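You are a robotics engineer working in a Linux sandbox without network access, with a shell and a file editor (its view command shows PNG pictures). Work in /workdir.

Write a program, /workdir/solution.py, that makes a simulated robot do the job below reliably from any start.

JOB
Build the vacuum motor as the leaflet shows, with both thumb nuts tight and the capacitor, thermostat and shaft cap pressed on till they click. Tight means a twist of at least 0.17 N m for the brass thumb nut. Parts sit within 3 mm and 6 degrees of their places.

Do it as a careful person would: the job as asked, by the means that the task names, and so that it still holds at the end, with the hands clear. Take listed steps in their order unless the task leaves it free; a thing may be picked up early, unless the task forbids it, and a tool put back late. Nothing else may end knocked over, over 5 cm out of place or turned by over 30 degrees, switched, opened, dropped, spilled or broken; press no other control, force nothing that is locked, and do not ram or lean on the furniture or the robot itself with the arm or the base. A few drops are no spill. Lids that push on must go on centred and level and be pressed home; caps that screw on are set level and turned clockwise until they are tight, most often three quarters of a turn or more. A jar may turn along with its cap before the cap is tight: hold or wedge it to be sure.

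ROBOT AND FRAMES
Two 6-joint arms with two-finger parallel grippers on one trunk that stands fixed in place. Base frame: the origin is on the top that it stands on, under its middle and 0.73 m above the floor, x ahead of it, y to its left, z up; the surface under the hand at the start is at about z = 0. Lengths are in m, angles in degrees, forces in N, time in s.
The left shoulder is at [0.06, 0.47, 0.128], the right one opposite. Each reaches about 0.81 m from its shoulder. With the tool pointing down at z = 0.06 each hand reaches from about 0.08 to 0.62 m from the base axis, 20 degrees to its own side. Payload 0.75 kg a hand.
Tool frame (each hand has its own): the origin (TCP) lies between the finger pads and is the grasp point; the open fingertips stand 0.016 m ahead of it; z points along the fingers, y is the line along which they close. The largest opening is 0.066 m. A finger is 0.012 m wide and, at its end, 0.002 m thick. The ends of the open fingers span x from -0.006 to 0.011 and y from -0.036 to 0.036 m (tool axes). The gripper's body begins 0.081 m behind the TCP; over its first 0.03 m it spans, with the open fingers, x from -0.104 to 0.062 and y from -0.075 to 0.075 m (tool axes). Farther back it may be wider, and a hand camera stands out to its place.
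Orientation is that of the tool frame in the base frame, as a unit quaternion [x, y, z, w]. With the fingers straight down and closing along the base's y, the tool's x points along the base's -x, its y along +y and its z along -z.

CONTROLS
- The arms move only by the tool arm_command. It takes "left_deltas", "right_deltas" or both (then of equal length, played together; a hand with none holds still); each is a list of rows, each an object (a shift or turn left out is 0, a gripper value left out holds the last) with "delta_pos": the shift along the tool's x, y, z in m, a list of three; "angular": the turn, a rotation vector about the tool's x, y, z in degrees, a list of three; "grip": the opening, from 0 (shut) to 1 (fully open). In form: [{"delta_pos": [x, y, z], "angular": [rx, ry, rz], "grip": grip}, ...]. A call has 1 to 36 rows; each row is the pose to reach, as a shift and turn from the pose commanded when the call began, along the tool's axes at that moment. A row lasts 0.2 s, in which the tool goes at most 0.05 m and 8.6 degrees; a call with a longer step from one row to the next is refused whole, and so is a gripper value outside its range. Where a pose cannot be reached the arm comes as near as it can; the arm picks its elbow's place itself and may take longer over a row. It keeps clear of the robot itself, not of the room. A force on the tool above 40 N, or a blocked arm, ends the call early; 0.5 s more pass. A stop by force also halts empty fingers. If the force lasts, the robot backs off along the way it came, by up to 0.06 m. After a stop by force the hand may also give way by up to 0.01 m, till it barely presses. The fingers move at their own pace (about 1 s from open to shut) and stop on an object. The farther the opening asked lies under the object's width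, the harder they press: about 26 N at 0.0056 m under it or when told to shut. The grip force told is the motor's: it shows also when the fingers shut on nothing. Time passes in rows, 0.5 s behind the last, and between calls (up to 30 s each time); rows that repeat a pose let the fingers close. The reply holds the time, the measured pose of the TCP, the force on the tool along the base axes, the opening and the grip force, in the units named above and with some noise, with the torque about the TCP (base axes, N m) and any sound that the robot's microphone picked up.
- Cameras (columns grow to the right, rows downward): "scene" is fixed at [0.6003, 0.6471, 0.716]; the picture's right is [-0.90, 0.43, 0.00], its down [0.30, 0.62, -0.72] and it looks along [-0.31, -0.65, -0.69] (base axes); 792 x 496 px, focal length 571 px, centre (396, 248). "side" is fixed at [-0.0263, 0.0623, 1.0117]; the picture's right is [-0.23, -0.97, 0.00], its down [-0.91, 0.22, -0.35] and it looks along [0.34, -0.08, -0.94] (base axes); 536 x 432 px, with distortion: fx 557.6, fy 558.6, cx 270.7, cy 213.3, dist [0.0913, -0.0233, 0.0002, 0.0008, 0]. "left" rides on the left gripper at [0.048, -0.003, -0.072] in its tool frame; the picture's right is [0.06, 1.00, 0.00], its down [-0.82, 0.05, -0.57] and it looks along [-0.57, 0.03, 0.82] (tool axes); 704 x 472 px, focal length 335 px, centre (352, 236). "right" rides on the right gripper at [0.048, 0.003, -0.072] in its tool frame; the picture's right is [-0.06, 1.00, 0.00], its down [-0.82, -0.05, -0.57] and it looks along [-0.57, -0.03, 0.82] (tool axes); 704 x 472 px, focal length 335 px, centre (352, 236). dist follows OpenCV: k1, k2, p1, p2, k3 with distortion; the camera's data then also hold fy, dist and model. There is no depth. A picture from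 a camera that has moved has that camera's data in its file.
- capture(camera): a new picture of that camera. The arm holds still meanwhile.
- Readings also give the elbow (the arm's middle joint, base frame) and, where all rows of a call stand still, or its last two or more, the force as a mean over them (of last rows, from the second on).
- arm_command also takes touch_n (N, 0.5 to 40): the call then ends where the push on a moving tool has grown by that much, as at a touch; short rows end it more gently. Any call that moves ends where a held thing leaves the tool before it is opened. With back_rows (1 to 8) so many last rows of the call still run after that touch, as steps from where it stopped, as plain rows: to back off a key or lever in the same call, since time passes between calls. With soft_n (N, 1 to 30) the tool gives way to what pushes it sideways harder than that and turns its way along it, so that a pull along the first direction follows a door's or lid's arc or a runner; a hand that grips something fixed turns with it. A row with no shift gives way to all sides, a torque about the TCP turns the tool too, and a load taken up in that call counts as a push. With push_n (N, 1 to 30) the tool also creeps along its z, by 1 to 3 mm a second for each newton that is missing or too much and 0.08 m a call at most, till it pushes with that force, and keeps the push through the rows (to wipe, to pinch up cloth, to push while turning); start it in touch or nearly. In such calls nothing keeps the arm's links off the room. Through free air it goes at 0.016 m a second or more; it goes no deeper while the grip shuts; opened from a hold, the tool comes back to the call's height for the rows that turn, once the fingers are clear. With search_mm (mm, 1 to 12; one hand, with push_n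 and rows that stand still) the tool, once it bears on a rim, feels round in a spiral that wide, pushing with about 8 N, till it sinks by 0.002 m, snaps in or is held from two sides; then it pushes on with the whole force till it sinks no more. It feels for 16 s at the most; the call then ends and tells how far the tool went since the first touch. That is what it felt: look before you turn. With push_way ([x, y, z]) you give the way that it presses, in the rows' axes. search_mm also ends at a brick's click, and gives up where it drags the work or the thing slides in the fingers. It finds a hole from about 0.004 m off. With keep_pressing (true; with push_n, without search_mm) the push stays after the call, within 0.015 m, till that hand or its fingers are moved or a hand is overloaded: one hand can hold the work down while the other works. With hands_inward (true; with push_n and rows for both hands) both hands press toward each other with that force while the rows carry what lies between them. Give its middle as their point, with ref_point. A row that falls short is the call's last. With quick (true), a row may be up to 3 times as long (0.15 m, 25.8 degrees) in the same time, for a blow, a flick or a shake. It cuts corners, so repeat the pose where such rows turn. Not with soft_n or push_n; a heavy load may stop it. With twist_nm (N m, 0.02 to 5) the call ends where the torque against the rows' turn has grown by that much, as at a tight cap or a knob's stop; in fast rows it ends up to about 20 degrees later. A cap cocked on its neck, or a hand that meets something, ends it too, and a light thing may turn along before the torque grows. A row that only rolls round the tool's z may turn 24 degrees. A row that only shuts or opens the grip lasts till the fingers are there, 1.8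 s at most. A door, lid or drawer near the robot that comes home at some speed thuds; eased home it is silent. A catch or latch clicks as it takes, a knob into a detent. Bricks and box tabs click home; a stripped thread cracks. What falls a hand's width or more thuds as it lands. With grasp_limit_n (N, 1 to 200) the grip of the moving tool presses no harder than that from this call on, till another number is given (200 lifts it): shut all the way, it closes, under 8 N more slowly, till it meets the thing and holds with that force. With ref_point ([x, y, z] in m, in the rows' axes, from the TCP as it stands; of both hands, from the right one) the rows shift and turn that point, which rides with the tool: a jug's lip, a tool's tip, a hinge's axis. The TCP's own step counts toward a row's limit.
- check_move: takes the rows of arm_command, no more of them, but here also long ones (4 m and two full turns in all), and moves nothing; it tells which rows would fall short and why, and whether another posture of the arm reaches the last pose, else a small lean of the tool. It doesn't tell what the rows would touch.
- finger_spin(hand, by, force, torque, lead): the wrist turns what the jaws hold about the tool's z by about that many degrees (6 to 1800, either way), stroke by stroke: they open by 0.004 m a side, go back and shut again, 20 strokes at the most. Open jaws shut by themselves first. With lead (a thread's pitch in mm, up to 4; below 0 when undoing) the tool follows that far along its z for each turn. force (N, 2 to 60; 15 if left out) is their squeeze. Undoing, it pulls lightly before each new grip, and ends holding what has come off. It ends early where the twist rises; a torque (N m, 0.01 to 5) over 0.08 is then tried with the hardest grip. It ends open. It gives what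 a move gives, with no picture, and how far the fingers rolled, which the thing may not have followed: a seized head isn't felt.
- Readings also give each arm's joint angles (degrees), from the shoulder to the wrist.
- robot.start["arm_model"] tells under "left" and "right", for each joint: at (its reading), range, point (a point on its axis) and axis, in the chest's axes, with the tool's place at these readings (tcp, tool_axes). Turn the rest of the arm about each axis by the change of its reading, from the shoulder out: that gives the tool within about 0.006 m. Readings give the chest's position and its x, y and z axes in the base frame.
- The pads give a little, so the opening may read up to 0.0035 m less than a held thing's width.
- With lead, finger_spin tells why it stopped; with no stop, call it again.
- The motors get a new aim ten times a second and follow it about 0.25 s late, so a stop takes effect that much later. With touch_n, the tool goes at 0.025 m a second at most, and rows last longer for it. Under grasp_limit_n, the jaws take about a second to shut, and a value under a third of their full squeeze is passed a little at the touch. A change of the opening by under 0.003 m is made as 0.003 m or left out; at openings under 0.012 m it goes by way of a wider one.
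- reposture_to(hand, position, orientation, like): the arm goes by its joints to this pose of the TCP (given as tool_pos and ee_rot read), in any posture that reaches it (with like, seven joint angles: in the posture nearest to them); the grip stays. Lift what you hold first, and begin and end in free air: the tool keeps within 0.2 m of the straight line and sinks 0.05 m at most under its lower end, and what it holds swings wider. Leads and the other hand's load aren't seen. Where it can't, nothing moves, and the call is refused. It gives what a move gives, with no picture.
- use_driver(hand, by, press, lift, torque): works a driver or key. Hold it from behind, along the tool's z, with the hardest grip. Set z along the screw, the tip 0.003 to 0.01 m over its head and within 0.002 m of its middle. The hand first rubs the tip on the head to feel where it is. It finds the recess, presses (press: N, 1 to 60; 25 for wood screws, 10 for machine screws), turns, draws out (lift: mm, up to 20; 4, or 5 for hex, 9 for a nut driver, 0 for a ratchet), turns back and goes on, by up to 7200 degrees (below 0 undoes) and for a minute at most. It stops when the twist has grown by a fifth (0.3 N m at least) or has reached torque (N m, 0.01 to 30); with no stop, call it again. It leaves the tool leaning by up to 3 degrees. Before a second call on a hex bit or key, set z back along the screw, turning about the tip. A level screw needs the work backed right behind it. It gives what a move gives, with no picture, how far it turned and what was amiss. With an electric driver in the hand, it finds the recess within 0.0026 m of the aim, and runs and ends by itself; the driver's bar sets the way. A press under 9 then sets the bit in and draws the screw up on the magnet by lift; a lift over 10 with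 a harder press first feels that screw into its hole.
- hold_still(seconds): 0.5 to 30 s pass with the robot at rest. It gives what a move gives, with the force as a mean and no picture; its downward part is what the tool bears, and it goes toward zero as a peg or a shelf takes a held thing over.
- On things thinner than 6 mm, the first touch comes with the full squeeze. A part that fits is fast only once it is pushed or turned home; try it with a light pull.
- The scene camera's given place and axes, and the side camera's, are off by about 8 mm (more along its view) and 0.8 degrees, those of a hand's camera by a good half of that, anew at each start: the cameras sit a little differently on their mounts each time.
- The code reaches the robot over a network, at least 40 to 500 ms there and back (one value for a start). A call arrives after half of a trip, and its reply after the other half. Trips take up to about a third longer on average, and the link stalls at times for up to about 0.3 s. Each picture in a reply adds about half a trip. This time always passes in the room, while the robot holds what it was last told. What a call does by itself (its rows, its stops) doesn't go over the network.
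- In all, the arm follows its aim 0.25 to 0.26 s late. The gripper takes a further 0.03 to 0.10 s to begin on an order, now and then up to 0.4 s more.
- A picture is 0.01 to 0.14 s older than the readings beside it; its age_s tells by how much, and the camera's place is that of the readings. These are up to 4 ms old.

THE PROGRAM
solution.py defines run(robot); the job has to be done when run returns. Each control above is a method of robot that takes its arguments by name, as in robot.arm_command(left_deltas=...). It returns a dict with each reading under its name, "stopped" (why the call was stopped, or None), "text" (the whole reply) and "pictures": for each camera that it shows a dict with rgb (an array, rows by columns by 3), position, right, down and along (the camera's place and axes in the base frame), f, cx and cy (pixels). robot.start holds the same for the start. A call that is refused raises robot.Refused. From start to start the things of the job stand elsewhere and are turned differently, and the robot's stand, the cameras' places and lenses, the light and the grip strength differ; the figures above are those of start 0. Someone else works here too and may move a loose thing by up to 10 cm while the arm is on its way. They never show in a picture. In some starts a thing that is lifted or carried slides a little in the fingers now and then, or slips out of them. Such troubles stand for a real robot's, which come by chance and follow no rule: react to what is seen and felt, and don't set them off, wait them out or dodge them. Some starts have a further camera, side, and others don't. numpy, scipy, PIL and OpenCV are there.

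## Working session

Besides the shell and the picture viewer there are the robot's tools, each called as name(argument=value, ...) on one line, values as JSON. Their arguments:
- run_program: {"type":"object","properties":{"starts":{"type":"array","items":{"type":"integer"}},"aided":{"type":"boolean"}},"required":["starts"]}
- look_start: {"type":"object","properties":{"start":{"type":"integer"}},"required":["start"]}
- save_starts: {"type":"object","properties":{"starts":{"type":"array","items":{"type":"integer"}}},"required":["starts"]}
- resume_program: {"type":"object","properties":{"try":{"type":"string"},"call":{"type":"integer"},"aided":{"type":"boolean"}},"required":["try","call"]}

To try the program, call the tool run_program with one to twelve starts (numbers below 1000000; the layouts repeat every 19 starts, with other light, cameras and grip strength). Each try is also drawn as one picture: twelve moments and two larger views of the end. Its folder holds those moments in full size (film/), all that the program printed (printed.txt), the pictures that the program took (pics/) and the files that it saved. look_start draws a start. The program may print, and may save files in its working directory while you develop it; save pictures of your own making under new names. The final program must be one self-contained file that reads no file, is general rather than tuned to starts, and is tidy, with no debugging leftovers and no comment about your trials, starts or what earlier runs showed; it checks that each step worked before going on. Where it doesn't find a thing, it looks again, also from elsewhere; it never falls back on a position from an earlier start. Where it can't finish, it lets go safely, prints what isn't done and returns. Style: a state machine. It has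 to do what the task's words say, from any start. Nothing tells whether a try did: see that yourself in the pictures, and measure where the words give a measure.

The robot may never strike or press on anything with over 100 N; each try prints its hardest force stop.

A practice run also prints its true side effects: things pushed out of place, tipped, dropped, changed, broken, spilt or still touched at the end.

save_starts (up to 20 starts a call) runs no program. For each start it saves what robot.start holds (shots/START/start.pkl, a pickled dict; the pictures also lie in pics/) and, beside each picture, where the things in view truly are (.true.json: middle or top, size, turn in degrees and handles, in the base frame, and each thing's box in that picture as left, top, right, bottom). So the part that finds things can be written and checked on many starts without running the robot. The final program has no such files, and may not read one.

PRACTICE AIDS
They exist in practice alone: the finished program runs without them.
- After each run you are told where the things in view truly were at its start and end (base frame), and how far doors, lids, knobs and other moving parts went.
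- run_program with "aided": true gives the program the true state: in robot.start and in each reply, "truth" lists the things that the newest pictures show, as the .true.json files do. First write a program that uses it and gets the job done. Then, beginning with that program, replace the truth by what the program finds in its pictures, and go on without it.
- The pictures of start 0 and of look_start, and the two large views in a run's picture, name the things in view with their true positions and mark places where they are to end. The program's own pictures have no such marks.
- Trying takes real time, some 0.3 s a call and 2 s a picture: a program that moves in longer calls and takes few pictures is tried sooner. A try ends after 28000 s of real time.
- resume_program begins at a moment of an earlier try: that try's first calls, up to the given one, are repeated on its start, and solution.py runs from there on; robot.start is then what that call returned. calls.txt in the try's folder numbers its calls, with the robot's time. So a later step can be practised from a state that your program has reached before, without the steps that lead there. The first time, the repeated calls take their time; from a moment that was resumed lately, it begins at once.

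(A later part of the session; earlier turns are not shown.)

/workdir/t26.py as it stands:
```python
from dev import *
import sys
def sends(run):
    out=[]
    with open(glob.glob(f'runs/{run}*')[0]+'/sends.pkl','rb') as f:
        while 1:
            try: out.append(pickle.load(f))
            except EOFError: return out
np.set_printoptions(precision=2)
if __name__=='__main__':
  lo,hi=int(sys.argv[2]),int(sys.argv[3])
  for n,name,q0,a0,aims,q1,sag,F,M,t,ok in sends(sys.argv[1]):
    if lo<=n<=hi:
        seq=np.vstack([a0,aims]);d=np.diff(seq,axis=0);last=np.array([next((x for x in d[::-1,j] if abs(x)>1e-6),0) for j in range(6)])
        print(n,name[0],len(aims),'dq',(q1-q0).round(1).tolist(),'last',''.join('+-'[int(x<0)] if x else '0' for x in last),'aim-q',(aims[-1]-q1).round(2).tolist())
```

```bash
cd /workdir && cat src/65_spot.py
```

```text
# ---------------------------------------------------------------- finding parts by their paint and outline

# Each paint is a mix of (share, means, spreads) over log red/green, log blue/green and log brightness.
PAINTS = {
    "mat": [(0.85, -0.30, -0.17, 4.39, 0.04, 0.035, 0.20), (0.15, -0.26, -0.16, 3.95, 0.05, 0.05, 0.35)],
    "wood": [(0.80, 0.22, -0.37, 4.74, 0.035, 0.05, 0.22), (0.20, 0.22, -0.36, 4.25, 0.04, 0.06, 0.40)],
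    "steel": [(0.65, 0.05, -0.06, 4.89, 0.07, 0.04, 0.28), (0.20, -0.25, -0.17, 4.10, 0.12, 0.05, 0.21),
              (0.15, 0.21, -0.36, 4.38, 0.05, 0.08, 0.19)],
    "grey": [(0.90, 0.02, -0.06, 4.60, 0.035, 0.035, 0.25), (0.10, -0.13, -0.11, 4.11, 0.07, 0.04, 0.20)],
    "iron": [(0.71, 0.01, -0.02, 4.31, 0.04, 0.04, 0.23), (0.29, 0.00, -0.13, 3.90, 0.21, 0.07, 0.37)],
    "black": [(0.73, 0.02, -0.04, 3.98, 0.04, 0.04, 0.23), (0.27, -0.08, -0.14, 3.69, 0.11, 0.09, 0.32)],
    "hole": [(0.6, 0.02, -0.10, 3.60, 0.10, 0.10, 0.40), (0.4, 0.15, -0.35, 3.80, 0.20, 0.25, 0.40)],
    "white": [(0.81, 0.04, -0.12, 5.05, 0.03, 0.04, 0.26), (0.19, 0.04, -0.16, 4.52, 0.05, 0.04, 0.23)],
    "copper": [(0.43, 0.54, -0.56, 4.37, 0.06, 0.08, 0.29), (0.39, 0.65, -0.74, 4.15, 0.05, 0.09, 0.29),
               (0.18, 0.30, -0.34, 4.21, 0.14, 0.11, 0.68)],
    "brown": [(0.89, 0.48, -0.29, 4.27, 0.05, 0.05, 0.20), (0.11, 0.42, -0.34, 3.94, 0.13, 0.10, 0.33)],
    "brass": [(0.46, 0.27, -0.96, 4.51, 0.03, 0.10, 0.17), (0.39, -0.06, -0.83, 3.69, 0.12, 0.30, 0.25),
              (0.15, 0.19, -0.65, 4.47, 0.06, 0.12, 0.22)],
    "yellow": [(0.85, 0.19, -1.10, 4.75, 0.03, 0.11, 0.18), (0.15, 0.20, -1.25, 4.35, 0.04, 0.18, 0.22)],
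    "red": [(0.55, 0.88, -0.14, 4.42, 0.13, 0.05, 0.20), (0.2, 0.56, -0.10, 4.59, 0.14, 0.04, 0.18),
            (0.25, 1.00, -0.24, 3.80, 0.13, 0.08, 0.28)]}
PAINT_INDEX = {name: index for index, name in enumerate(PAINTS)}
MAT_RGB, WOOD_RGB = np.array([62, 87, 72]), np.array([141, 112, 74])


def hues(rgb):
    logs = np.log(rgb + 10)
    return np.stack([logs[..., 0] - logs[..., 1], logs[..., 2] - logs[..., 1], logs.mean(-1)], -1)


def paint_table():
    """The log likelihood of each paint for 64 levels of red, green and blue."""
    colours = hues(np.indices((64, 64, 64), np.float32).reshape(3, -1).T * 4 + 2)
    table = [sum(mix[0] * np.exp(-0.5 * (((colours - mix[1:4]) / mix[4:]) ** 2).sum(1)) / (15.7 * np.prod(mix[4:]))
                 for mix in mixes) for mixes in PAINTS.values()]
    return np.log(np.array(table, np.float32).T + 0.25)


PAINT_TABLE = paint_table()


def on_level(picture, pixels, height):
    """Where the rays through pixels meet a level plane."""
    camera = picture.camera
    rays = picture.rays(pixels) @ camera[:3, :3].T
    return camera[:3, 3] + rays * (height - camera[2, 3]) / np.minimum(rays[..., 2:], -0.01)


def bench_view(picture):
    """The colours evened out by those of mat and table, each pixel's place on the bench, and the mat's pixels."""
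    rgb = cv2.GaussianBlur(picture.rgb.astype(np.float32), (0, 0), 0.8)
    places = on_level(picture, np.indices(rgb.shape[:2])[::-1].transpose(1, 2, 0), MAT_TOP)
    red, blue, _ = np.moveaxis(hues(rgb), -1, 0)
    bench = (picture.free > 0) & (abs(places[..., 0] - 0.29) < 0.29) & (abs(places[..., 1]) < 0.6)
    green = bench & (red < -0.17) & (blue < 0.1)
    wooden = bench & (abs(red - 0.22) < 0.12) & (abs(blue + 0.38) < 0.17)
    gain = np.median(np.vstack([MAT_RGB / (rgb[green] + 0.1), WOOD_RGB / (rgb[wooden] + 0.1), np.ones(3)]), 0)
    return np.clip(rgb * gain, 0, 255), places, green


def find_mat(pictures):
    """The mat's near right and far left corners."""
    points = []
    for picture in pictures:
        _, places, green = bench_view(picture)
        green = cv2.morphologyEx(green.astype(np.uint8), cv2.MORPH_OPEN, np.ones((7, 7), np.uint8)) > 0
        points.append(places[green & (np.linalg.norm(places - picture.camera[:3, 3], axis=2) < 0.38)][:, :2])
    return np.percentile(np.vstack(points), (0.05, 99.95), axis=0) + [[-0.001], [0.001]]


def with_odds(picture, scene):
    """A copy of the picture that tells for each pixel and paint how much likelier it is there than bare bench."""
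    rgb, places, _ = bench_view(picture)
    likely = PAINT_TABLE[(rgb.astype(int) >> 2) @ [4096, 64, 1]]
    inside = np.minimum(places[..., :2] - scene.mat[0], scene.mat[1] - places[..., :2]).min(-1)
    bare = np.maximum(likely[..., 0] - 9 * (inside < -0.009), likely[..., 1] - 9 * (inside > 0.009))
    bare = np.maximum(bare, likely.max(-1) - 3.7)
    view = copy.copy(picture)
    view.free = picture.free * (places[..., 0] < scene.mat[1, 0] + 0.015) * (places[..., 0] > 0) * (abs(places[..., 1]) < 0.6)
    view.odds = np.clip(likely - bare[..., None], -3, 3).astype(np.float16) * view.free[..., None]
    return view


def blank_out(view, clouds, frame=np.eye(4)):
    """Takes no more notice of what the outlines of clouds of points cover."""
    covered, to_camera = np.zeros_like(view.free), inverse(view.camera) @ frame
    for cloud in clouds:
        seen = apply(to_camera, cloud)
        seen = seen[seen[:, 2] > 0.03]
        if len(seen) > 2:
            cv2.fillConvexPoly(covered, cv2.convexHull(np.round(view.project(seen)).astype(np.int32)), 1)
    covered = cv2.dilate(covered, np.ones((7, 7), np.uint8)) > 0
    view.odds[covered], view.free[covered] = 0, 0


def painted_samples(view, shape, frame):
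    """Face samples in sight of the camera, their paints, and the square millimetres that each stands for."""
    way = unit(apply(inverse(frame), view.camera[:3, 3]) - shape.centre)
    return samples_towards(shape, tuple(np.round(5 * way)), tuple(np.round(2 * frame[2, :3])))


@functools.lru_cache(maxsize=None)
def samples_towards(shape, way, up):
    every, way = max(1, len(shape.faces) // 330), unit(np.array(way))
    index = shape.shuffle[::every]
    index = index[shape.normals[index] @ way > 0.1]
    index = index[~shape.hides(shape.faces[index], shape.centre + 0.25 * way)]
    facing = shape.normals[index] @ way
    mirrors_bench = (shape.paints[index] == "steel") & ((2 * facing[:, None] * shape.normals[index] - way) @ up < 0)
    paints = np.array([PAINT_INDEX[paint] for paint in shape.paints[index]])
    return shape.faces[index], paints, facing * np.where(mirrors_bench, 0.05, 1) * every * (1.3 * shape.step / MM) ** 2


def paint_scores(view, samples, frames):
    """For each pose in the camera's frame, the mean odds of the samples' paints."""
    points, paints, areas = samples
    pixels = view.project(points @ frames[:, :3, :3].transpose(0, 2, 1) + frames[:, None, :3, 3])
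    columns, rows = np.moveaxis(np.round(pixels).astype(int), -1, 0)
    height, width = view.free.shape
    inside = (columns >= 0) & (columns < width) & (rows >= 0) & (rows < height)
    return (view.odds[rows.clip(0, height - 1), columns.clip(0, width - 1), paints] * inside) @ areas / areas.sum()


class Sighting(Thing):
    """A part as one picture shows it: quality tells how well colours and edges agree, lead how much better than in any other pose."""

    def __init__(self, kind, view, found, slant):
        seen = found.frame @ shift(*-kind.shape.centre)
        super().__init__(kind, view.camera @ seen, slant)
        samples = painted_samples(view, kind.shape, self.frame)
        self.view, self.shown, self.lead = view, found.shown, 0.0
        self.size = math.sqrt(samples[2].sum()) * (0.9 if slant else 1)
        self.quality = paint_scores(view, samples, seen[None])[0] / 3 / max(found.shown, 0.6) + 2.5 * (found.score - 0.45)
        self.merit = self.size * self.quality * self.shown


def resting_poses(scene, kind, view, pixel):
    """Groups of like poses in which a part may lie at a pixel: level, or propped on the mat's edge if that is near."""
    shape, place, camera = kind.shape, on_level(view, pixel, 0.018), view.camera[:3, 3]
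    gaps = np.r_[place[:2] - scene.mat[0], scene.mat[1] - place[:2]]
    hinge = np.cross(Z, (-X, -Y, X, Y)[np.argmin(gaps)])
    props = [(0, floor) for floor in {MAT_TOP * (gaps.min() > margin) for margin in (-0.005, 0.008)}]
    if abs(gaps.min()) < min(shape.radius, 0.045) + 0.003:
        props += [(slant, 0) for slant in (16, 32, 48)]
    for rotations in kind.postures(9 if shape.radius > 0.04 else 18):
        size = np.ptp(shape.cloud @ rotations[0].T, axis=0)
        for slant, floor in props:
            if slant and size[2] > 1.1 * size[:2].min():
                continue
            group = []
            for rotation in about(hinge, slant) @ rotations:
                height = floor - ((shape.cloud - shape.centre) @ rotation[2]).min()
                centre = camera + (place - camera) * (height - camera[2]) / (place[2] - camera[2])
                group.append(pose(rotation, centre - rotation @ shape.centre))
            yield group, slant


def slid(view, shape, frame, reach):
    """The level shift of a pose, up to reach, that suits the colours best, and how well."""
    line, to_camera = np.linspace(-reach, reach, 7), inverse(view.camera)
    trials = np.tile(frame, (49, 1, 1))
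    trials[:, :2, 3] += np.stack(np.meshgrid(line, line), -1).reshape(-1, 2)
    scores = paint_scores(view, painted_samples(view, shape, frame), to_camera @ trials)
    return scores.max(), trials[scores.argmax()]


def sight(view, scene, kind, pixel, thorough):
    """The likely ways to explain what lies round a pixel as a part of that kind; if thorough, at every heading."""
    rough = []
    for group, slant in resting_poses(scene, kind, view, pixel):
        trials = sorted((slid(view, kind.shape, frame, 0.25 * kind.shape.radius + 0.003) for frame in group), key=lambda trial: -trial[0])
        others = [trial for trial in trials if np.linalg.norm(gap(trial[1], trials[0][1])[3:]) > 0.7]
        rough += [(*trial, slant) for trial in (trials if thorough and not slant else trials[:1] + others[:not slant])]
    least = max(0.5, 0.6 * max(trial[0] for trial in rough))
    return [refine(view, kind, frame, slant) for score, frame, slant in rough if score > least]


def refine(view, kind, frame, slant):
    """Brings a rough pose onto the colours, then onto the edges."""
    shape, to_camera, chance = kind.shape, inverse(view.camera), np.random.default_rng(0)
    middle, centred = frame @ shift(*shape.centre), shift(*-shape.centre)
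    samples, tilt = painted_samples(view, shape, frame), 8 if slant else 0.7
    leeway = np.r_[np.array([1, 1, 0]) * (0.05 * shape.radius + MM), np.radians([tilt / 2, tilt / 2, 4])]
    for scale in (1, 0.6, 0.3):
        steps = np.vstack([np.zeros(6), chance.normal(size=(40, 6)) * leeway * scale])
        trials = np.tile(middle, (len(steps), 1, 1))
        trials[:, :3, :3] = Rotation.from_rotvec(steps[:, 3:]).as_matrix() @ middle[:3, :3]
        trials[:, :3, 3] += steps[:, :3]
        middle = trials[paint_scores(view, samples, to_camera @ trials @ centred).argmax()]
    prior = certainty((2.5, 2.5, 3 if slant else 1.5), (tilt, tilt, 5), to_camera[:3, :3])
    return Sighting(kind, view, fit(view, [(shape, centred)], to_camera @ middle, prior), slant)


def sharpened(sighting, view):
    """A sighting from close by, with its distance taken from its size in the picture."""
    shape = sighting.kind.shape
    to_camera, tilt = inverse(view.camera), 8 if sighting.slant else 1
    prior = certainty(3, (tilt, tilt, 5), to_camera[:3, :3])
    found = fit(view, [(shape, shift(*-shape.centre))], to_camera @ sighting.frame @ shift(*shape.centre), prior, slide=9, tries=9)
    return Sighting(sighting.kind, view, found, sighting.slant)


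def print_on_top(picture, scene, capacitor):
    """How much more print the capacitor shows near its top than near its foot."""
    frame = inverse(picture.camera) @ sharpened(capacitor, with_odds(picture, scene)).frame
    side = -np.sign(frame[:3, 1] @ frame[:3, 3])
    if abs(frame[:3, 1] @ unit(frame[:3, 3])) < 0.25:
        return 0.0
    marks = []
    for middle in (17.5, 6.5):
        patch = np.array([[(x, side * 6.25, middle + z) for x in np.linspace(-6, 6, 25)] for z in np.linspace(-3, 3, 13)]) * MM
        pixels = picture.project(apply(frame, patch))
        if not picture.in_view(pixels).all():
            return 0.0
        tone = picture.sample(picture.tone, pixels)[..., 0]
        marks.append((np.percentile(tone, 90, axis=1) - tone.mean(1)).mean())
    return marks[0] - marks[1]


def seeds(view, kind):
    """Pixels round which a kind's key paints are thick."""
    size = min(kind.shape.radius, 0.035) * view.focal / view.camera[2, 3] / 2
    key = np.maximum(view.odds[::2, ::2, [PAINT_INDEX[paint] for paint in kind.keys]].max(-1), 0)
    thick = cv2.GaussianBlur(key.astype(np.float32), (0, 0), 0.6 * size)
    peaks = (thick >= cv2.dilate(thick, np.ones((int(size) | 1,) * 2, np.uint8))) & (thick > 0.28)
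    return 2.0 * np.argwhere(peaks)[:, ::-1]


def overlap(a, b):
    """Whether two things claim the same room."""
    small, large = sorted((a, b), key=lambda thing: thing.kind.shape.radius)
    away = (apply(large.frame, large.kind.shape.cloud) - small.centre) * [1, 1, 0.5]
    return np.linalg.norm(away, axis=1).min() < 0.009 or np.linalg.norm((large.centre - small.centre)[:2]) < 0.018


def alike(a, b):
    return (a.kind is b.kind and np.linalg.norm(a.centre - b.centre) < 0.009 + 0.1 * a.kind.shape.radius
            and a.kind.difference(a.frame, b.frame) < 22)


def share_in_view(picture, thing):
    seen = apply(inverse(picture.camera) @ thing.frame, thing.kind.shape.cloud[::5])
    return picture.in_view(picture.project(seen)).mean() * (0.05 < seen[0, 2] < 0.4)


def resighted(thing, view):
    return refine(view, thing.kind, slid(view, thing.kind.shape, thing.frame, 0.007)[1], thing.slant)


def confirmed(sighting, views, look):
    """The best of the sightings that all views give of the same pose, with the quality of them all."""
    sightings = [sighting] + [look(sighting, view) for view in views if view is not sighting.view and share_in_view(view, sighting) > 0.8]
    weights = [each.shown * (0.3 / np.linalg.norm(each.centre - each.view.camera[:3, 3])) ** 2 for each in sightings]
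    best = copy.copy(max(sightings, key=lambda each: each.quality * each.shown))
    best.quality = np.dot(weights, [each.quality for each in sightings]) / (sum(weights) + 0.3)
    best.merit = best.quality * math.sqrt(best.size)
    return best


def spot(pictures, scene, stock, known=None):
    """The loose parts that pictures show, at most as many as are in stock; or only what lies where a known thing lay."""
    views, kept = [with_odds(picture, scene) for picture in pictures], []
    for view in views:
        blank_out(view, scene.fixtures)
        for shape, place in scene.built:
            blank_out(view, shape.pieces, scene.housing @ place)
    for large in (True, False):
        sightings, distinct = [], []
        for view in views:
            for kind in [kind for kind in stock if stock[kind] and (kind.shape.radius > 0.03) == large]:
                if known:
                    sightings += [resighted(known, view), sharpened(known, view)]
                for pixel in seeds(view, kind):
                    place = on_level(view, pixel, 0.02)
                    close = not known or np.linalg.norm((place - known.centre)[:2]) < 0.02 + kind.shape.radius
                    if close and np.linalg.norm(place - view.camera[:3, 3]) < 0.42:
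                        sightings += sight(view, scene, kind, pixel, bool(known) and not large and view in views[-2:])
        for sighting in sorted(sightings, key=lambda each: -each.merit):
            rivals = [other for other in distinct if np.linalg.norm(other.centre - sighting.centre) < 0.02]
            if sighting.quality > 0.25 and sighting.shown > 0.55 and len(rivals) < 8 and not any(alike(sighting, other) for other in rivals):
                distinct.append(sighting)
        ranked = sorted((confirmed(each, views, sharpened if known else resighted) for each in distinct), key=lambda each: -each.merit)
        for sighting in ranked:
            spare = stock[sighting.kind] > sum(other.kind is sighting.kind for other in kept)
            if spare and sighting.quality > 0.25 and not any(overlap(sighting, other) for other in kept):
                rivals = [other.quality for other in ranked if overlap(sighting, other) and not alike(sighting, other)]
                sighting.lead = sighting.quality - max(rivals, default=0)
                kept.append(sighting)
                for view in views:
                    blank_out(view, sighting.kind.shape.pieces, sighting.frame)
    return kept


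def find_deck(pictures, scene):
    """Roughly where the middle of the housing's grey deck is."""
    grid = np.mgrid[0.05:0.55:0.004, -0.4:0.4:0.004, MAT_TOP + DECK * MM:1][..., 0].transpose(1, 2, 0)
    total, count = 0, 0.5
    for picture in pictures:
        view = with_odds(picture, scene)
        pixels = view.project(apply(inverse(view.camera), grid))
        total, count = total + view.sample(view.odds[..., PAINT_INDEX["grey"]].astype(np.float32), pixels), count + view.in_view(pixels)
    grey = cv2.GaussianBlur(total / count, (0, 0), 9)
    return grid[np.unravel_index(grey.argmax(), grey.shape)]


def sight_housing(picture, scene, deck):
    """The housing's pose: its round body gives the place, its two black sockets the heading."""
    view, to_camera = with_odds(picture, scene), inverse(picture.camera)
    frame = slid(view, DRUM, shift(deck[0], deck[1], MAT_TOP), 0.045)[1]
    frame = slid(view, DRUM, frame, 0.012)[1]
    prior = certainty((8, 8, 10), (3, 3, 0.1), to_camera[:3, :3])
    frame = picture.camera @ fit(picture, [(DRUM, np.eye(4))], to_camera @ frame, prior, slide=15, tries=15).frame
    turned = [slid(view, SOCKETS, frame @ pose(about(Z, yaw)), 0.003) for yaw in range(0, 360, 3)]
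    return max(turned, key=lambda trial: trial[0])[1]
```

```bash
cd /workdir && cat src/40_see.py; cat src/20_shape.py
```

```text
# ---------------------------------------------------------------- pictures

class Picture:
    """A hand camera's picture. Poses that its methods take and give are in the camera's frame."""

    def __init__(self, data, arm=None):
        self.data, self.arm, self.joints, self.width, self.known = data, arm, None, None, (None, None)
        self.rgb = np.asarray(data["rgb"])[..., :3]
        self.focal, self.middle = data["f"], np.array([data["cx"], data["cy"]]) - 0.5
        axes = Rotation.from_matrix(np.c_[data["right"], data["down"], data["along"]]).as_matrix()
        self.read = pose(axes, data["position"])
        self.free = np.ones(self.rgb.shape[:2], np.uint8)

    def tone(self):
        return np.log(cv2.GaussianBlur(self.rgb.astype(np.float32), (0, 0), 0.7) + 25)

    def slopes(self):
        across = cv2.Sobel(self.tone, -1, 1, 0, scale=1 / 8)
        down = cv2.Sobel(self.tone, -1, 0, 1, scale=1 / 8)
        return np.dstack([(across * across).mean(2), (across * down).mean(2), (down * down).mean(2)])

    @property
    def camera(self):
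        """Where the camera stood, by all that is known of the arm by now."""
        key = self.arm.errors.tobytes(), self.arm.mount.tobytes()
        if self.known[0] != key:
            self.known = key, self.arm.tool_at(self.joints) @ self.arm.mount
        return self.known[1]

    def project(self, points):
        return points[..., :2] / np.maximum(points[..., 2:], 0.005) * self.focal + self.middle

    def rays(self, pixels):
        flat = (np.asarray(pixels, float) - self.middle) / self.focal
        return np.concatenate([flat, np.ones_like(flat[..., :1])], -1)

    @staticmethod
    def sample(layer, pixels, smooth=cv2.INTER_LINEAR):
        flat = pixels.reshape(-1, 2).astype(np.float32)
        padded = np.vstack([flat, np.zeros((-len(flat) % 512 + 512, 2), np.float32)])
        values = cv2.remap(layer, padded.reshape(-1, 512, 2), None, smooth, borderMode=cv2.BORDER_CONSTANT)
        return values.reshape(-1, *layer.shape[2:])[:len(flat)].reshape(*pixels.shape[:-1], *layer.shape[2:])

    def in_view(self, pixels):
        size = np.array(self.free.shape[::-1])
        inside = ((pixels > 3) & (pixels < size - 4)).all(-1)
        return inside & (self.sample(self.free, pixels, cv2.INTER_NEAREST) > 0)

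    def across(self, points, tangents):
        """Unit normals, in the picture, of edges through the points."""
        along = unit(self.project(points + 0.1 * MM * tangents) - self.project(points))
        return np.stack([-along[..., 1], along[..., 0]], -1)

    def contrast(self, pixels, normals):
        """From 0 to 1: how clear an edge with that normal is at each pixel."""
        xx, xy, yy = np.moveaxis(self.sample(self.slopes, pixels), -1, 0)
        u, v = normals[..., 0], normals[..., 1]
        square = xx * u * u + 2 * xy * u * v + yy * v * v
        return np.maximum(2 * square - xx - yy, 0) / (xx + yy + CLEAR_EDGE ** 2)


CLEAR_EDGE = 0.035


def hidden(points, bodies):
    """Which points (camera frame) lie behind one of the bodies, given as (shape, pose)."""
    covered = np.zeros(len(points), bool)
    for shape, frame in bodies:
        centre, rays = apply(frame, shape.centre), unit(points)
        near = ~covered & (np.linalg.norm(np.cross(rays, centre), axis=1) < shape.radius)
        if near.any():
            back = inverse(frame)
            covered[near] = shape.hides(apply(back, points[near]), back[:3, 3])
    return covered


def visible_edges(picture, members, frame, screens=(), limit=700):
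    """The edge samples in sight of rigidly joined (shape, place) members, in their common frame."""
    points, tangents = [], []
    for shape, place in members:
        edge, along = shape.outline(inverse(frame @ place)[:3, 3])
        points.append(apply(place, edge)), tangents.append(along @ place[:3, :3].T)
    points, tangents = np.vstack(points), np.vstack(tangents)
    seen = apply(frame, points)
    keep = (seen[:, 2] > 0.02) & (np.linalg.norm(np.cross(tangents @ frame[:3, :3].T, unit(seen)), axis=1) > 0.3)
    keep[keep] = ~hidden(seen[keep], [(shape, frame @ place) for shape, place in members] + list(screens))
    index = np.flatnonzero(keep)
    index = index[np.linspace(0, len(index) - 1, min(limit, len(index))).astype(int)]
    return points[index], tangents[index]


def edge_scores(picture, points, tangents, frames):
    """For each pose, the mean contrast along the edges and the share of them that is in view."""
    frames = np.asarray(frames)
    seen = points @ frames[:, :3, :3].transpose(0, 2, 1) + frames[:, None, :3, 3]
    pixels = picture.project(seen)
    normals = picture.across(seen, tangents @ frames[:, :3, :3].transpose(0, 2, 1))
    shown = picture.in_view(pixels)
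    return (picture.contrast(pixels, normals) * shown).sum(1) / (shown.sum(1) + 10), shown.sum(1) / max(len(points), 1)


def best_slide(picture, points, tangents, frame, reach, step=1.5):
    """The shift in pixels, up to reach, that lays the edges best on those of the picture."""
    seen = apply(frame, points)
    pixels, normals = picture.project(seen), picture.across(seen, tangents @ frame[:3, :3].T)
    line = np.arange(-(reach // step), reach // step + 1) * step
    slides = np.stack(np.meshgrid(line, line), -1).reshape(-1, 2)
    every = max(1, len(pixels) * len(slides) // 400000)
    moved = pixels[::every] + slides[:, None]
    shown = picture.in_view(moved)
    scores = (picture.contrast(moved, normals[::every]) * shown).sum(1) / (shown.sum(1) + 0.15 * shown.shape[1] + 5)
    return slides[np.argmax(scores * (1 - 0.1 * (slides ** 2).sum(1) / reach ** 2))]


def edge_pulls(picture, points, tangents, frame, reach):
    """For each edge sample: the way in pixels to the nearest clear edge, its weight, and its rate with a nudge."""
    seen = apply(frame, points)
    pixels, normals = picture.project(seen), picture.across(seen, tangents @ frame[:3, :3].T)
    offsets = np.arange(-2 * reach - 2, 2 * reach + 3) / 2
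    along = normals[:, ::-1] * [-1, 1]
    lines = pixels[:, None] + offsets[None, :, None] * normals[:, None]
    profile = sum(picture.sample(picture.tone, lines + k * along[:, None]) for k in (-1.2, 0, 1.2)) / 3
    slope = np.sqrt(((profile[:, 2:] - profile[:, :-2]) ** 2).mean(2))
    before, here, after = slope[:, :-2], slope[:, 1:-1], slope[:, 2:]
    offsets = offsets[2:-2]
    clear = here ** 2 / (here ** 2 + CLEAR_EDGE ** 2) * ((here >= before) & (here > after))
    rows, best = np.arange(len(points)), np.argmax(clear * np.exp(-0.7 * (offsets / reach) ** 2), 1)
    fine = 0.25 * (before - after)[rows, best] / np.minimum((before - 2 * here + after)[rows, best], -1e-6)
    pull = offsets[best] + np.clip(fine, -0.5, 0.5)
    weight = clear[rows, best] * picture.in_view(pixels) * picture.in_view(pixels + pull[:, None] * normals)
    depth = seen[:, 2:]
    rate = np.c_[normals, -(normals * seen[:, :2]).sum(1, keepdims=True) / depth] * picture.focal / depth
    return pull, weight, np.c_[rate, np.cross(seen - frame[:3, 3], rate)]


def certainty(shifts, turns, axes=np.eye(3)):
    """The information matrix of a nudge known to so many millimetres and degrees along the axes."""
    spreads = np.r_[np.broadcast_to(shifts, 3) * MM, np.radians(np.broadcast_to(turns, 3))]
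    both = np.kron(np.eye(2), axes)
    return both @ np.diag(spreads ** -2.0) @ both.T


class Fit:
    """A pose found in a picture: score tells how well the edges agree, shown how much of them is in view."""

    def __init__(self, frame, information, score, shown):
        self.frame, self.information, self.score, self.shown = frame, information, score, shown


def settle(picture, points, tangents, frame, expected, prior, reaches):
    for reach in reaches:
        pull, weight, rate = edge_pulls(picture, points, tangents, frame, reach)
        offset, step = gap(frame, expected), np.zeros(6)
        for _ in range(3):
            trust = weight / (1 + ((pull - rate @ step) / (0.35 * reach)) ** 2) ** 2 / max(2.0, len(points) / 120)
            information = rate.T @ (rate * trust[:, None]) + prior
            step = np.linalg.solve(information, rate.T @ (trust * pull) + prior @ offset)
        frame = nudge(frame, step)
    score, shown = edge_scores(picture, points, tangents, [frame])
    return Fit(frame, information, score[0], shown[0])


def fit(picture, members, expected, prior, screens=(), slide=0, start=None, tries=0, reaches=(4, 3, 2)):
    """Lays the members' edges on those of the picture, held near the expected pose by the prior.

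    slide is how many pixels off the start may be; tries is the number of jolts out of a false rest.
    """
    def merit(found):
        offset = gap(found.frame, expected)
        return found.score - 0.002 * offset @ prior @ offset

    frame = expected if start is None else start
    points, tangents = visible_edges(picture, members, frame, screens, 360)
    if len(points) >= 12 and slide:
        spot = picture.project(apply(frame, points).mean(0))
        moved = picture.rays(spot + best_slide(picture, points, tangents, frame, slide))
        frame = pose(swing(picture.rays(spot), moved)) @ frame
        points, tangents = visible_edges(picture, members, frame, screens, 360)
    if len(points) < 12:
        return Fit(frame, prior, 0.0, 0.0)
    best = settle(picture, points, tangents, frame, expected, prior, reaches)
    chance = np.random.default_rng(0)
    for attempt in range(tries):
        middle = apply(best.frame, np.median(points, 0))
        aside = np.eye(3) - np.outer(unit(middle), unit(middle))
        pinned = np.c_[aside, np.cross(middle - best.frame[:3, 3], aside).T] / (0.7 * MM)
        leeway = np.linalg.inv(prior + pinned.T @ pinned)
        jolt = np.linalg.cholesky(leeway) @ chance.normal(size=6) * (1.0, 0.5, 0.25)[attempt % 3]
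        best = max(best, settle(picture, points, tangents, nudge(best.frame, jolt), expected, prior, reaches), key=merit)
    points, tangents = visible_edges(picture, members, best.frame, screens)
    if len(points) < 12:
        return Fit(frame, prior, 0.0, 0.0)
    return settle(picture, points, tangents, best.frame, expected, prior, (2, 1.5))




def fit_and_learn(picture, members, predict, doubt, noise, **options):
    """One step of a Kalman filter: predict gives the members' pose for a change of the unknowns.

    Returns the fit, the change that it speaks for, and the doubt that is left.
    """
    expected = predict(np.zeros(len(doubt)))
    rate = np.array([gap(expected, predict(change)) for change in 1e-4 * np.eye(len(doubt))]).T / 1e-4
    unsure = rate @ doubt @ rate.T + noise(expected)
    found = fit(picture, members, expected, np.linalg.inv(unsure), **options)
    gain = doubt @ rate.T @ np.linalg.inv(unsure)
    return found, gain @ gap(expected, found.frame), doubt - gain @ (unsure - np.linalg.inv(found.information)) @ gain.T


def variance(shifts, turns, axes=np.eye(3), pivot=np.zeros(3)):
    """The covariance of a nudge whose turns are about a pivot."""
    lever = np.eye(6)
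    lever[:3, 3:] = np.cross(-pivot, np.eye(3))
    return lever @ np.linalg.inv(certainty(shifts, turns, axes)) @ lever.T
# ---------------------------------------------------------------- shapes

class Solid:
    """A convex body along z with round holes through it; it is given in millimetres."""

    def __init__(self, low, high, paint, side=None, radius=None, at=(0, 0), outline=None, holes=(), taper=None):
        self.low, self.high = low * MM, high * MM
        self.paint, self.side = paint, side or paint
        self.holes = np.array(holes, float).reshape(-1, 3) * MM
        self.round, self.straight = outline is None, taper is None
        if self.round:
            self.at = np.array(at, float) * MM
            self.radii = np.array([radius, taper or radius]) * MM
        else:
            self.outline = np.array(outline, float) * MM
            along = unit(np.roll(self.outline, -1, 0) - self.outline)
            self.normals = np.c_[along[:, 1], -along[:, 0]]
            self.offsets = (self.normals * self.outline).sum(1)

    def contains(self, points):
        flat = points[:, :2]
        inside = (points[:, 2] > self.low) & (points[:, 2] < self.high)
        if self.round:
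            inside &= np.linalg.norm(flat - self.at, axis=1) < np.interp(points[:, 2], (self.low, self.high), self.radii)
        else:
            inside &= (flat @ self.normals.T < self.offsets).all(1)
        for x, y, radius in self.holes:
            inside &= np.hypot(flat[:, 0] - x, flat[:, 1] - y) > radius
        return inside

    def passage(self, points, rays):
        """How far each unit ray from a point runs through the body."""
        def in_circle(centre, radius):
            offset = points[:, :2] - centre
            a = (rays[:, :2] ** 2).sum(1) + 1e-12
            b = (offset * rays[:, :2]).sum(1)
            root = np.sqrt(np.maximum(b * b - a * ((offset ** 2).sum(1) - radius ** 2), 0))
            return (-b - root) / a, (-b + root) / a

        ends = (np.array([[self.low], [self.high]]) - points[:, 2]) / (rays[:, 2] + 1e-12)
        enter, leave = np.maximum(ends.min(0), 0), ends.max(0)
        if self.round:
            near, far = in_circle(self.at, self.radii.min() - 0.1 * MM)
        else:
            slope = rays[:, :2] @ self.normals.T + 1e-12
            hit = (self.offsets - 0.1 * MM - points[:, :2] @ self.normals.T) / slope
            near, far = np.where(slope < 0, hit, -1).max(1), np.where(slope > 0, hit, 1).min(1)
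        enter, leave = np.maximum(enter, near), np.minimum(leave, far)
        length = leave - enter
        for x, y, radius in self.holes:
            near, far = in_circle((x, y), radius + 0.1 * MM)
            length = length - np.maximum(np.minimum(leave, far) - np.maximum(enter, near), 0)
        return length

    def rim(self, level, step):
        """Points and outward normals round the outside, at a level from 0 (bottom) to 1 (top)."""
        height = self.low + level * (self.high - self.low)
        if self.round:
            return circle(self.at, np.interp(level, (0, 1), self.radii), height, step)
        points, normals = [], []
        for start, end, normal in zip(self.outline, np.roll(self.outline, -1, 0), self.normals):
            for share in spread(np.linalg.norm(end - start), step):
                points.append([*(start + share * (end - start)), height])
                normals.append([*normal, 0])
        return np.array(points), np.array(normals)


def spread(length, step):
    count = max(1, round(length / step))
    return (np.arange(count) + 0.5) / count


def circle(centre, radius, height, step):
    angles = 2 * np.pi * spread(max(2 * np.pi * radius, 14 * step), step)
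    normals = np.c_[np.cos(angles), np.sin(angles), 0 * angles]
    return normals * radius + [*centre, height], normals


def post(x, y, radius, low, high):
    levels = np.arange(low, high + 1e-6, 0.012)
    return np.vstack([circle((x, y), radius, level, 0.012)[0] for level in levels])


def disc(diameter, low, high, paint, side=None, bore=0, at=(0, 0), top=None):
    holes = [(*at, bore / 2)] if bore else []
    return Solid(low, high, paint, side, radius=diameter / 2, at=at, holes=holes, taper=top and top / 2)


def block(xs, ys, low, high, paint, side=None, holes=()):
    outline = [(xs[0], ys[0]), (xs[1], ys[0]), (xs[1], ys[1]), (xs[0], ys[1])]
    return Solid(low, high, paint, side, outline=outline, holes=holes)


def plate(corners, low, high, paint, side=None, holes=()):
    """A plate that is the same in all four quadrants; corners lists those of the first."""
    half = list(corners) + [(-x, y) for x, y in reversed(corners) if x]
    return Solid(low, high, paint, side, outline=half + [(-x, -y) for x, y in half], holes=holes)


class Shape:
    """Solids joined into one thing, with samples of its edges and of its painted faces."""

    def __init__(self, *solids, step=1.5):
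        self.solids, self.step = solids, step * MM
        self.edges, self.tangents = self._sample_edges()
        self.faces, self.normals, self.paints = self._sample_faces()
        self.shuffle = np.random.default_rng(0).permutation(len(self.faces))
        self.pieces = [np.vstack([solid.rim(level, self.step)[0] for level in (0, 1)]) for solid in solids]
        rims = np.vstack(self.pieces)
        skin = np.vstack([rims, self.faces])
        self.cloud = skin[np.unique(np.round(skin / (2 * self.step)), axis=0, return_index=True)[1]]
        self.box = np.array([rims.min(0), rims.max(0)])
        self.centre = self.box.mean(0)
        self.radius = np.linalg.norm(rims - self.centre, axis=1).max()

    def contains(self, points, solids=None):
        inside = np.zeros(len(points), bool)
        for solid in self.solids if solids is None else solids:
            inside |= solid.contains(points)
        return inside

    def hides(self, points, eye):
        rays = unit(eye - points)
        hidden = np.zeros(len(points), bool)
        for solid in self.solids:
            hidden |= solid.passage(points, rays) > 0.4 * MM
        return hidden

    def _sample_edges(self):
        points, tangents = [], []
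        for solid in self.solids:
            alike = [other for other in self.solids if other is not solid and other.paint == solid.paint and other.straight]
            for level, up in ((0, -Z), (1, Z)):
                rims = [solid.rim(level, self.step)]
                for x, y, radius in solid.holes:
                    rim, normals = circle((x, y), radius, solid.high if level else solid.low, self.step)
                    rims.append((rim, -normals))
                for rim, normals in rims:
                    beside = self.contains(rim + 0.3 * MM * (normals - up), alike)
                    beyond = self.contains(rim + 0.3 * MM * (up - normals), alike)
                    across = self.contains(rim + 0.3 * MM * (up + normals), alike)
                    crease = ~beside & ~beyond | (beside ^ beyond) & across
                    points.append(rim[crease])
                    tangents.append(np.cross(Z, normals[crease]))
            if not solid.round:
                heights = solid.low + spread(solid.high - solid.low, self.step) * (solid.high - solid.low)
                line = np.array([[*corner, height] for corner in solid.outline for height in heights])
                points.append(line)
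                tangents.append(np.tile(Z, (len(line), 1)))
        return np.vstack(points), np.vstack(tangents)

    def _sample_faces(self):
        points, normals, paints = [], [], []
        step = 1.3 * self.step
        for solid in self.solids:
            for level in spread(solid.high - solid.low, step):
                rim, outward = solid.rim(level, step)
                points.append(rim), normals.append(outward), paints.extend([solid.side] * len(rim))
            for level, up in ((0, -Z), (1, Z)):
                rim = solid.rim(level, step)[0]
                low, size = rim.min(0), np.ptp(rim, axis=0)
                grid = low + size * [[u, v, 0] for u in spread(size[0], step) for v in spread(size[1], step)]
                for aside in (X, -X, Y, -Y):
                    grid = grid[solid.contains(grid - 0.05 * MM * up + 0.5 * MM * aside)]
                points.append(grid), normals.append(np.tile(up, (len(grid), 1))), paints.extend([solid.paint] * len(grid))
                for x, y, radius in solid.holes[solid.holes[:, 2] < 0.006]:
                    line = (2 * spread(2 * radius, step) - 1) * radius
                    mouth = np.array([[x + u, y + v, low[2]] for u in line for v in line if math.hypot(u, v) < 0.8 * radius])
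                    if not self.contains([x + radius + MM, y, low[2]] + 0.3 * MM * up[None])[0]:
                        points.append(mouth), normals.append(np.tile(up, (len(mouth), 1))), paints.extend(["hole"] * len(mouth))
        points, normals = np.vstack(points), np.vstack(normals)
        bare = ~self.contains(points + 0.3 * MM * normals)
        return points[bare], normals[bare], np.array(paints)[bare]

    def outline(self, eye):
        """All edge samples as seen from the eye, those where round sides turn away included."""
        points, tangents = [self.edges], [self.tangents]
        for solid in self.solids:
            if solid.round and np.linalg.norm(eye[:2] - solid.at) > 1.05 * solid.radii.max():
                toward = eye[:2] - solid.at
                aside = math.acos(solid.radii.mean() / np.linalg.norm(toward))
                for sign in (-1, 1):
                    angle = math.atan2(toward[1], toward[0]) + sign * aside
                    ends = [[*(solid.at + radius * np.array([math.cos(angle), math.sin(angle)])), height]
                            for radius, height in zip(solid.radii, (solid.low, solid.high))]
                    along = np.subtract(ends[1], ends[0])
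                    line = ends[0] + spread(solid.high - solid.low, self.step)[:, None] * along
                    points.append(line)
                    tangents.append(np.tile(unit(along), (len(line), 1)))
        return np.vstack(points), np.vstack(tangents)


class Wire:
    """Straight edges, given in millimetres, that hide nothing."""

    centre, radius = np.zeros(3), 0.0

    def __init__(self, *lines, step=1.0):
        lines = np.array(lines, float) * MM
        self.edges = np.vstack([a + spread(np.linalg.norm(b - a), step * MM)[:, None] * (b - a) for a, b in lines])
        self.tangents = np.vstack([np.tile(unit(b - a), (len(spread(np.linalg.norm(b - a), step * MM)), 1))
                                   for a, b in lines])

    def outline(self, eye):
        return self.edges, self.tangents




class Hull:
    """The convex body round some points."""

    def __init__(self, points):
        self.points, self.planes = points, np.unique(ConvexHull(points).equations.round(6), axis=0)
        self.centre = points.mean(0)
        self.radius = np.linalg.norm(points - self.centre, axis=1).max() + MM
        grid = np.mgrid[tuple(slice(low, high, 0.009) for low, high in zip(points.min(0), points.max(0)))].reshape(3, -1)
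        self.cloud = np.vstack([points, grid.T[abs(self.distances(grid) + 0.004) < 0.006]])

    def distances(self, columns):
        return (self.planes[:, :3] @ columns + self.planes[:, 3:]).max(0)

    def hides(self, points, eye):
        slope = self.planes[:, :3] @ (eye - points).T + 1e-12
        hit = (0.7 * MM - self.planes[:, :3] @ points.T - self.planes[:, 3:]) / slope
        return np.where(slope < 0, hit, 0).max(0) < np.where(slope > 0, hit, 1).min(0)
```

```bash
cd /workdir && cat off.py sm.sh lg.sh t35.py; ls runs | tail -20; ./sm.sh 032_start0 032_start6
```

```text
"offline: load src+harness, restore a snapshot"
from dev import *
import sys,types
def boot(run,n):
    mod=types.ModuleType('sol');sys.modules['sol']=mod;g=mod.__dict__
    for f in sorted(glob.glob('/workdir/src/*.py'))+['/workdir/harness.py']: exec(compile(open(f).read(),f,'exec'),g)
    g['LOG']=lambda *a:print(*a)
    g['ROBOT']=types.SimpleNamespace(n=0,t=0)
    d=sorted(glob.glob(f'/workdir/runs/{run}*'))[0]
    job,state=g['unsnap'](f'{d}/snap/{n}.pkl',None);g['JOB']=job
    return mod,job,d
def picture(m,job,d,name,width=None):
    f=glob.glob(f'{d}/pics/{name}*.png')[0][:-4];a=job.arms['right' in f.split('/')[-1]]
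    p=m.Picture(load(f),a);p.joints=a.backward(p.read@m.inverse(a.nominal_mount));p.width=width or a.width
    return a.mask_fingers(p)
def picfile(d,n):
    "the picture of call n"
    caps=[int(l.split()[0]) for l in open(d+'/calls.txt') if 'capture' in l]
    fs=[f for f in sorted(glob.glob(d+'/pics/*.png'),key=lambda f:int(f.split('/')[-1].split('_')[0])) if not f.split('/')[-1].startswith('000_')]
    return dict(zip(caps[::-1],fs[::-1]))[n][:-4]
def pic(m,job,d,n,width=None):
    f=picfile(d,n);a=job.arms['right' in f.split('/')[-1]]
    p=m.Picture(load(f),a);p.joints=a.backward(p.read@m.inverse(a.nominal_mount));p.width=width or a.width
    return a.mask_fingers(p)
#!/bin/bash
# sm.sh rundir: one line a step: moves, pecks, times
python3 - "$@" <<'P'
import sys,re,glob
for r in sys.argv[1:]:
  for d in sorted(glob.glob(f'/workdir/runs/{r}*')):
    print('==',d.split('/')[-1]);cur=[];t0=0;n0=0;pecks=0
    for l in open(d+'/log.txt'):
        w=l.split()
        if len(w)<3 or not w[0].isdigit(): print(l.rstrip()[:150]);continue
        n,t=int(w[0]),int(w[1][:-1])
        if w[2]=='move': cur.append(f"{w[3][0]}{w[5]}"+('*' if 'goal' in l else ''))
        elif w[2]=='seen' and ' n0 ' not in l: cur.append('v')
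        elif w[2]=='INSERT': cur.append('I');
        elif w[2]=='LOWER': cur.append('L')
        elif w[2]=='WATCH': cur.append('w')
        elif w[2]=='shove': cur.append('s')
        elif w[2]=='press': cur.append('p'+w[3])
        elif w[2]=='CENTRE': cur.append('C')
        elif w[2]=='CHECK' and 'SLID' in l: cur.append('slid')
        elif w[2]=='SHOWS': cur.append('+' if 'True' in l else '-')
        elif w[2]=='TROUBLE': cur.append(f"[{n}!{' '.join(w[3:])[-26:]}]")
        elif w[2]=='!' and 'snap' not in l: cur.append(f"[{n} {' '.join(w[4:])[:60]}]")
        elif w[2] in('TICK_OFF','REPORT'):
            s=' '.join(cur).replace('I w w','I');s=re.sub(r'(?<=[swL]) (?=[swL]\b)','',s)
            print(f"{n0}-{n} {t-t0}s {' '.join(w[3:-3])[:9]}: {s}");cur=[];t0=t;n0=n
    if cur: print(n0,'-',n,' '.join(cur))
P
#!/bin/bash
# lg.sh run [from] [to] [pattern to exclude]: compact log; glides only while near the motor
grep -v "${4:- fit }" $(ls -d /workdir/runs/$1*|head -1)/log.txt | awk -v a=${2:-0} -v b=${3:-99999} '($1+0>=a && $1+0<=b) || $1+0==0' | grep -v 'glide . miss[^o]*$\|PLAN\|APPROACH\|GRASP\|CHOOSE\|SCREW\|TICK\|INSPECT\|LOWER\|RELEASE' | sed 's/  */ /g;s/\[ /[/g;s/ \]/]/g;s/glide . miss.* off /off /;s/ play \[0. 0. 0.\] \[0. 0. 0.\]//;s/ M\[[^]]*\]//' | cut -c1-${W:-170}
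from off import *
from t26 import sends
import sys
run,n0,lo,hi=sys.argv[1],*map(int,sys.argv[2:5])
m,job,d=boot(run,n0);a=job.carry.arm;G=job.carry.goal
np.set_printoptions(precision=1,suppress=True)
rad=m.unit((G[:3,3]-a.shoulder)*[1,1,0]);B=np.array([rad,np.cross(m.Z,rad),m.Z])
print('errors',a.errors[12:],'sweep',job.sweep)
for n,name,q0,a0,aims,q1,sag,F,M,t,ok in sends(run):
    if lo<=n<=hi:
        tip=lambda q:B@(m.apply(a.wrist_at(a.tool_at(q)),[0,0,.017])-G[:3,3])*1e3
        T=a.tool_at(q1);w=a.wrist_at(T)
        print(n,len(aims),'rtz',tip(q1),'aim',tip(aims[-1]-a.SAG),'lean',np.degrees(B@w[:3,2])[:2],f'x@{m.heading(B@T[:3,0]):.0f}','defl',np.round(aims[-1]-a.SAG-q1,2).tolist())
024_start2
025_start2
026_start2
027_start2
028_start2
029_start2
030_start2
031_start2
032_start0
032_start1
032_start10
032_start11
032_start12
032_start3
032_start4
032_start5
032_start6
032_start7
032_start8
032_start9
== 032_start0
0-115 227s thermosta: l50 r10* I ssL p12 p17 + +
115-185 279s capacitor: l45 v v v l45 v l10* slid I ssL p12 p17 + +
185-422 458s bearing: l50* I ssswswswswws [272!the part does not go in] r40* [318!here is no way to the part] l0 r40* I ssswsssL + +
422-496 150s steel spa: l30* [422!to the arm's resting place] r30* I slid wwLss + -
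496-626 239s steel spa: l20* I sLswwwwww [547!art sticks on its way down] l40* I L - +
626-664 71s field coi: l10* I Lsw + +
664-721 111s armature: l100 l50* I I L - +
721-765 77s brush pla: l20* I I I sL + +
765-800 60s brush: r0* slid I Lsw + +
800-854 103s brush: r20 slid r0* I Lsw + +
854-923 142s nylon spa: l-70 l50* I Lsswsw + +
923-953 55s nylon spa: r10* I L + +
953-996 80s end brack: r10* v v v I I sL + +
996-1604 997s thumb nut: r10 l0* I sL C C C C C C C C C C C C C C C C [1603!is not between the fingers] [1604!the way is out of reach] [1604!to the arm's resting place] [1604!to the arm's resting place] [1604!to the arm's resting place] [1604!to the arm's resting place] [1604!to the arm's resting place] [1604!to the arm's resting place] [1604!to the arm's resting place]
== 032_start6
0-107 218s thermosta: l45 l10* I L p12 p17 + +
107-186 338s capacitor: l45 l100 r-40 l10* I L p12 p17 + +
186-215 62s bearing: l40* I L + +
215-251 68s steel spa: l30* I L - +
251-287 70s steel spa: l30* I L - +
287-326 71s field coi: l0* I sLsw + +
326-515 385s armature: l100 v l100 v [348!part is not in the fingers] l100 [406!part is not in the fingers] l-100 slid r45* r45* slid I s I sL - - +
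515-559 67s brush pla: l10* I I I L + +
559-589 66s brush: l10* I L - - +
589-617 51s brush: l30* slid I L - +
617-650 62s nylon spa: l20* I sL + +
650-680 54s nylon spa: l0* I L + +
680-730 96s end brack: l10* v v v I I sL + +
730-925 296s thumb nut: r10 l0* I sL C C + +
925-2396 2577s thumb nut: r10 l0* I ssL C C C [1145!is not between the fingers] C C C C C C C C C C C C C [2301!the nut does not get tight] C + -
2396-2435 65s bearing: l10* I s I sL + +
2435-2465 56s fan: r30* I sL + -
2465-2518 110s shaft cap: r-40 l10* I L + +
2518-2520 10s : 
```

```bash
cd /workdir && ls runs | tr '\n' ' '; echo; for d in runs/*start1[3-8]; do echo $d $(ls $d/pics | wc -l) $(ls $d/snap 2>/dev/null| wc -l); done; cat dev.py | head -40; grep -h "TICK_OFF\|REPORT\|SURVEY\|CHOOSE" runs/032_start6/log.txt | awk 'NR%2==1'; du -sh runs; df -h /workdir | tail -1
```

```text
002_start0 003_start0 004_start0 005_start1 006_start0 006_start1 007_start0 007_start1 008_start10 008_start2 008_start3 008_start4 008_start5 008_start6 008_start7 008_start8 008_start9 009_start11 009_start12 009_start13 009_start14 009_start15 009_start16 009_start17 009_start18 010_start2 011_start2 012_start2 013_start2 014_start2 015_start2 016_start2 017_start2 018_start2 019_start2 019_start4 019_start8 020_start2 021_start2 022_start2 023_start2 024_start2 025_start2 026_start2 027_start2 028_start2 029_start2 030_start2 031_start2 032_start0 032_start1 032_start10 032_start11 032_start12 032_start3 032_start4 032_start5 032_start6 032_start7 032_start8 032_start9 
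runs/009_start13 68 0
runs/009_start14 68 0
runs/009_start15 68 0
runs/009_start16 68 0
runs/009_start17 68 0
runs/009_start18 68 0
import json, numpy as np, cv2
from PIL import Image
from scipy.spatial.transform import Rotation as Rot
np.set_printoptions(precision=4,suppress=True,linewidth=200)
def load(path):
    d=json.load(open(path+'.json'))
    d={k:(np.array(v) if isinstance(v,list) else v) for k,v in d.items()}
    d['rgb']=np.array(Image.open(path+'.png').convert('RGB'))
    return d
def ray(p,u,v):
    d=p['along']+p['right']*(u-p['cx'])/p['f']+p['down']*(v-p['cy'])/p['f']
    return p['position'],d/np.linalg.norm(d)
def tri(rays):
    A=0;b=0
    for o,d in rays:
        M=np.eye(3)-np.outer(d,d);A=A+M;b=b+M@o
    return np.linalg.solve(A,b)
def sheet(ims,cols,out,scale=1):
    ims=[np.array(Image.open(i).convert('RGB')) if isinstance(i,str) else i for i in ims]
    if scale!=1: ims=[cv2.resize(i,None,fx=scale,fy=scale,interpolation=cv2.INTER_AREA if scale<1 else cv2.INTER_CUBIC) for i in ims]
    h=max(i.shape[0] for i in ims);w=max(i.shape[1] for i in ims)
    W=np.zeros((h*((len(ims)+cols-1)//cols),w*cols,3),np.uint8)
    for k,i in enumerate(ims): W[k//cols*h:k//cols*h+i.shape[0],k%cols*w:k%cols*w+i.shape[1]]=i
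    Image.fromarray(W).save(out)
import glob
def pics(run):
    return [f[:-4] for f in sorted(glob.glob(f'runs/{run}*/pics/*.png')) if not f.split('/')[-1].startswith('000_')]
def src(*names):
    g={}
    for f in sorted(glob.glob('/workdir/src/*.py')):
        if not names or f.split('/')[-1][:2] in names: exec(compile(open(f).read(),f,'exec'),g)
    import types;m=types.ModuleType('m');m.__dict__.update(g);m.G=g;return m
def overlay(m,pic,bodies,k=2,crop=None,screens=()):
    im=cv2.resize(pic.rgb,None,fx=k,fy=k,interpolation=cv2.INTER_CUBIC);allp=[]
    for j,(mem,fr) in enumerate(bodies):
        P,T=m.visible_edges(pic,mem,fr,screens,limit=3000)
        uv=pic.project(m.apply(fr,P));allp.append(uv)
        for u,v in (uv+.5)*k-.5:
            if abs(u)<1e4 and abs(v)<1e4: cv2.circle(im,(int(round(u*16)),int(round(v*16))),10,[(255,0,255),(0,255,255),(255,255,0),(0,0,255)][j%4],-1,cv2.LINE_AA,4)
    if crop:
0 0s SURVEY thermostat cpu2 05:23 145MB
107 218s TICK_OFF thermostat cpu75 05:27 387MB
186 556s TICK_OFF capacitor cpu403 06:30 348MB
215 618s TICK_OFF bearing cpu415 06:31 350MB
251 686s TICK_OFF steel spacer cpu424 06:33 350MB
287 756s TICK_OFF steel spacer cpu430 06:34 350MB
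326 827s TICK_OFF field coil cpu439 06:35 350MB
391 943s CHOOSE armature cpu478 06:37 185MB
515 1212s TICK_OFF armature cpu531 06:40 371MB
559 1279s TICK_OFF brush plate cpu545 06:42 371MB
589 1345s TICK_OFF brush cpu554 06:43 371MB
617 1396s TICK_OFF brush cpu563 06:43 371MB
650 1458s TICK_OFF nylon spacer cpu570 06:44 371MB
680 1512s TICK_OFF nylon spacer cpu579 06:45 371MB
730 1608s TICK_OFF end bracket cpu604 06:47 401MB
925 1904s TICK_OFF thumb nut cpu616 06:55 402MB
2396 4481s TICK_OFF thumb nut cpu708 08:21 232MB
2435 4546s TICK_OFF bearing cpu721 08:22 328MB
2465 4602s TICK_OFF fan cpu729 08:23 328MB
2518 4712s TICK_OFF shaft cap cpu744 08:24 328MB
2.1G	runs
/dev/vda        252G  3.6G   78G   5% /
```

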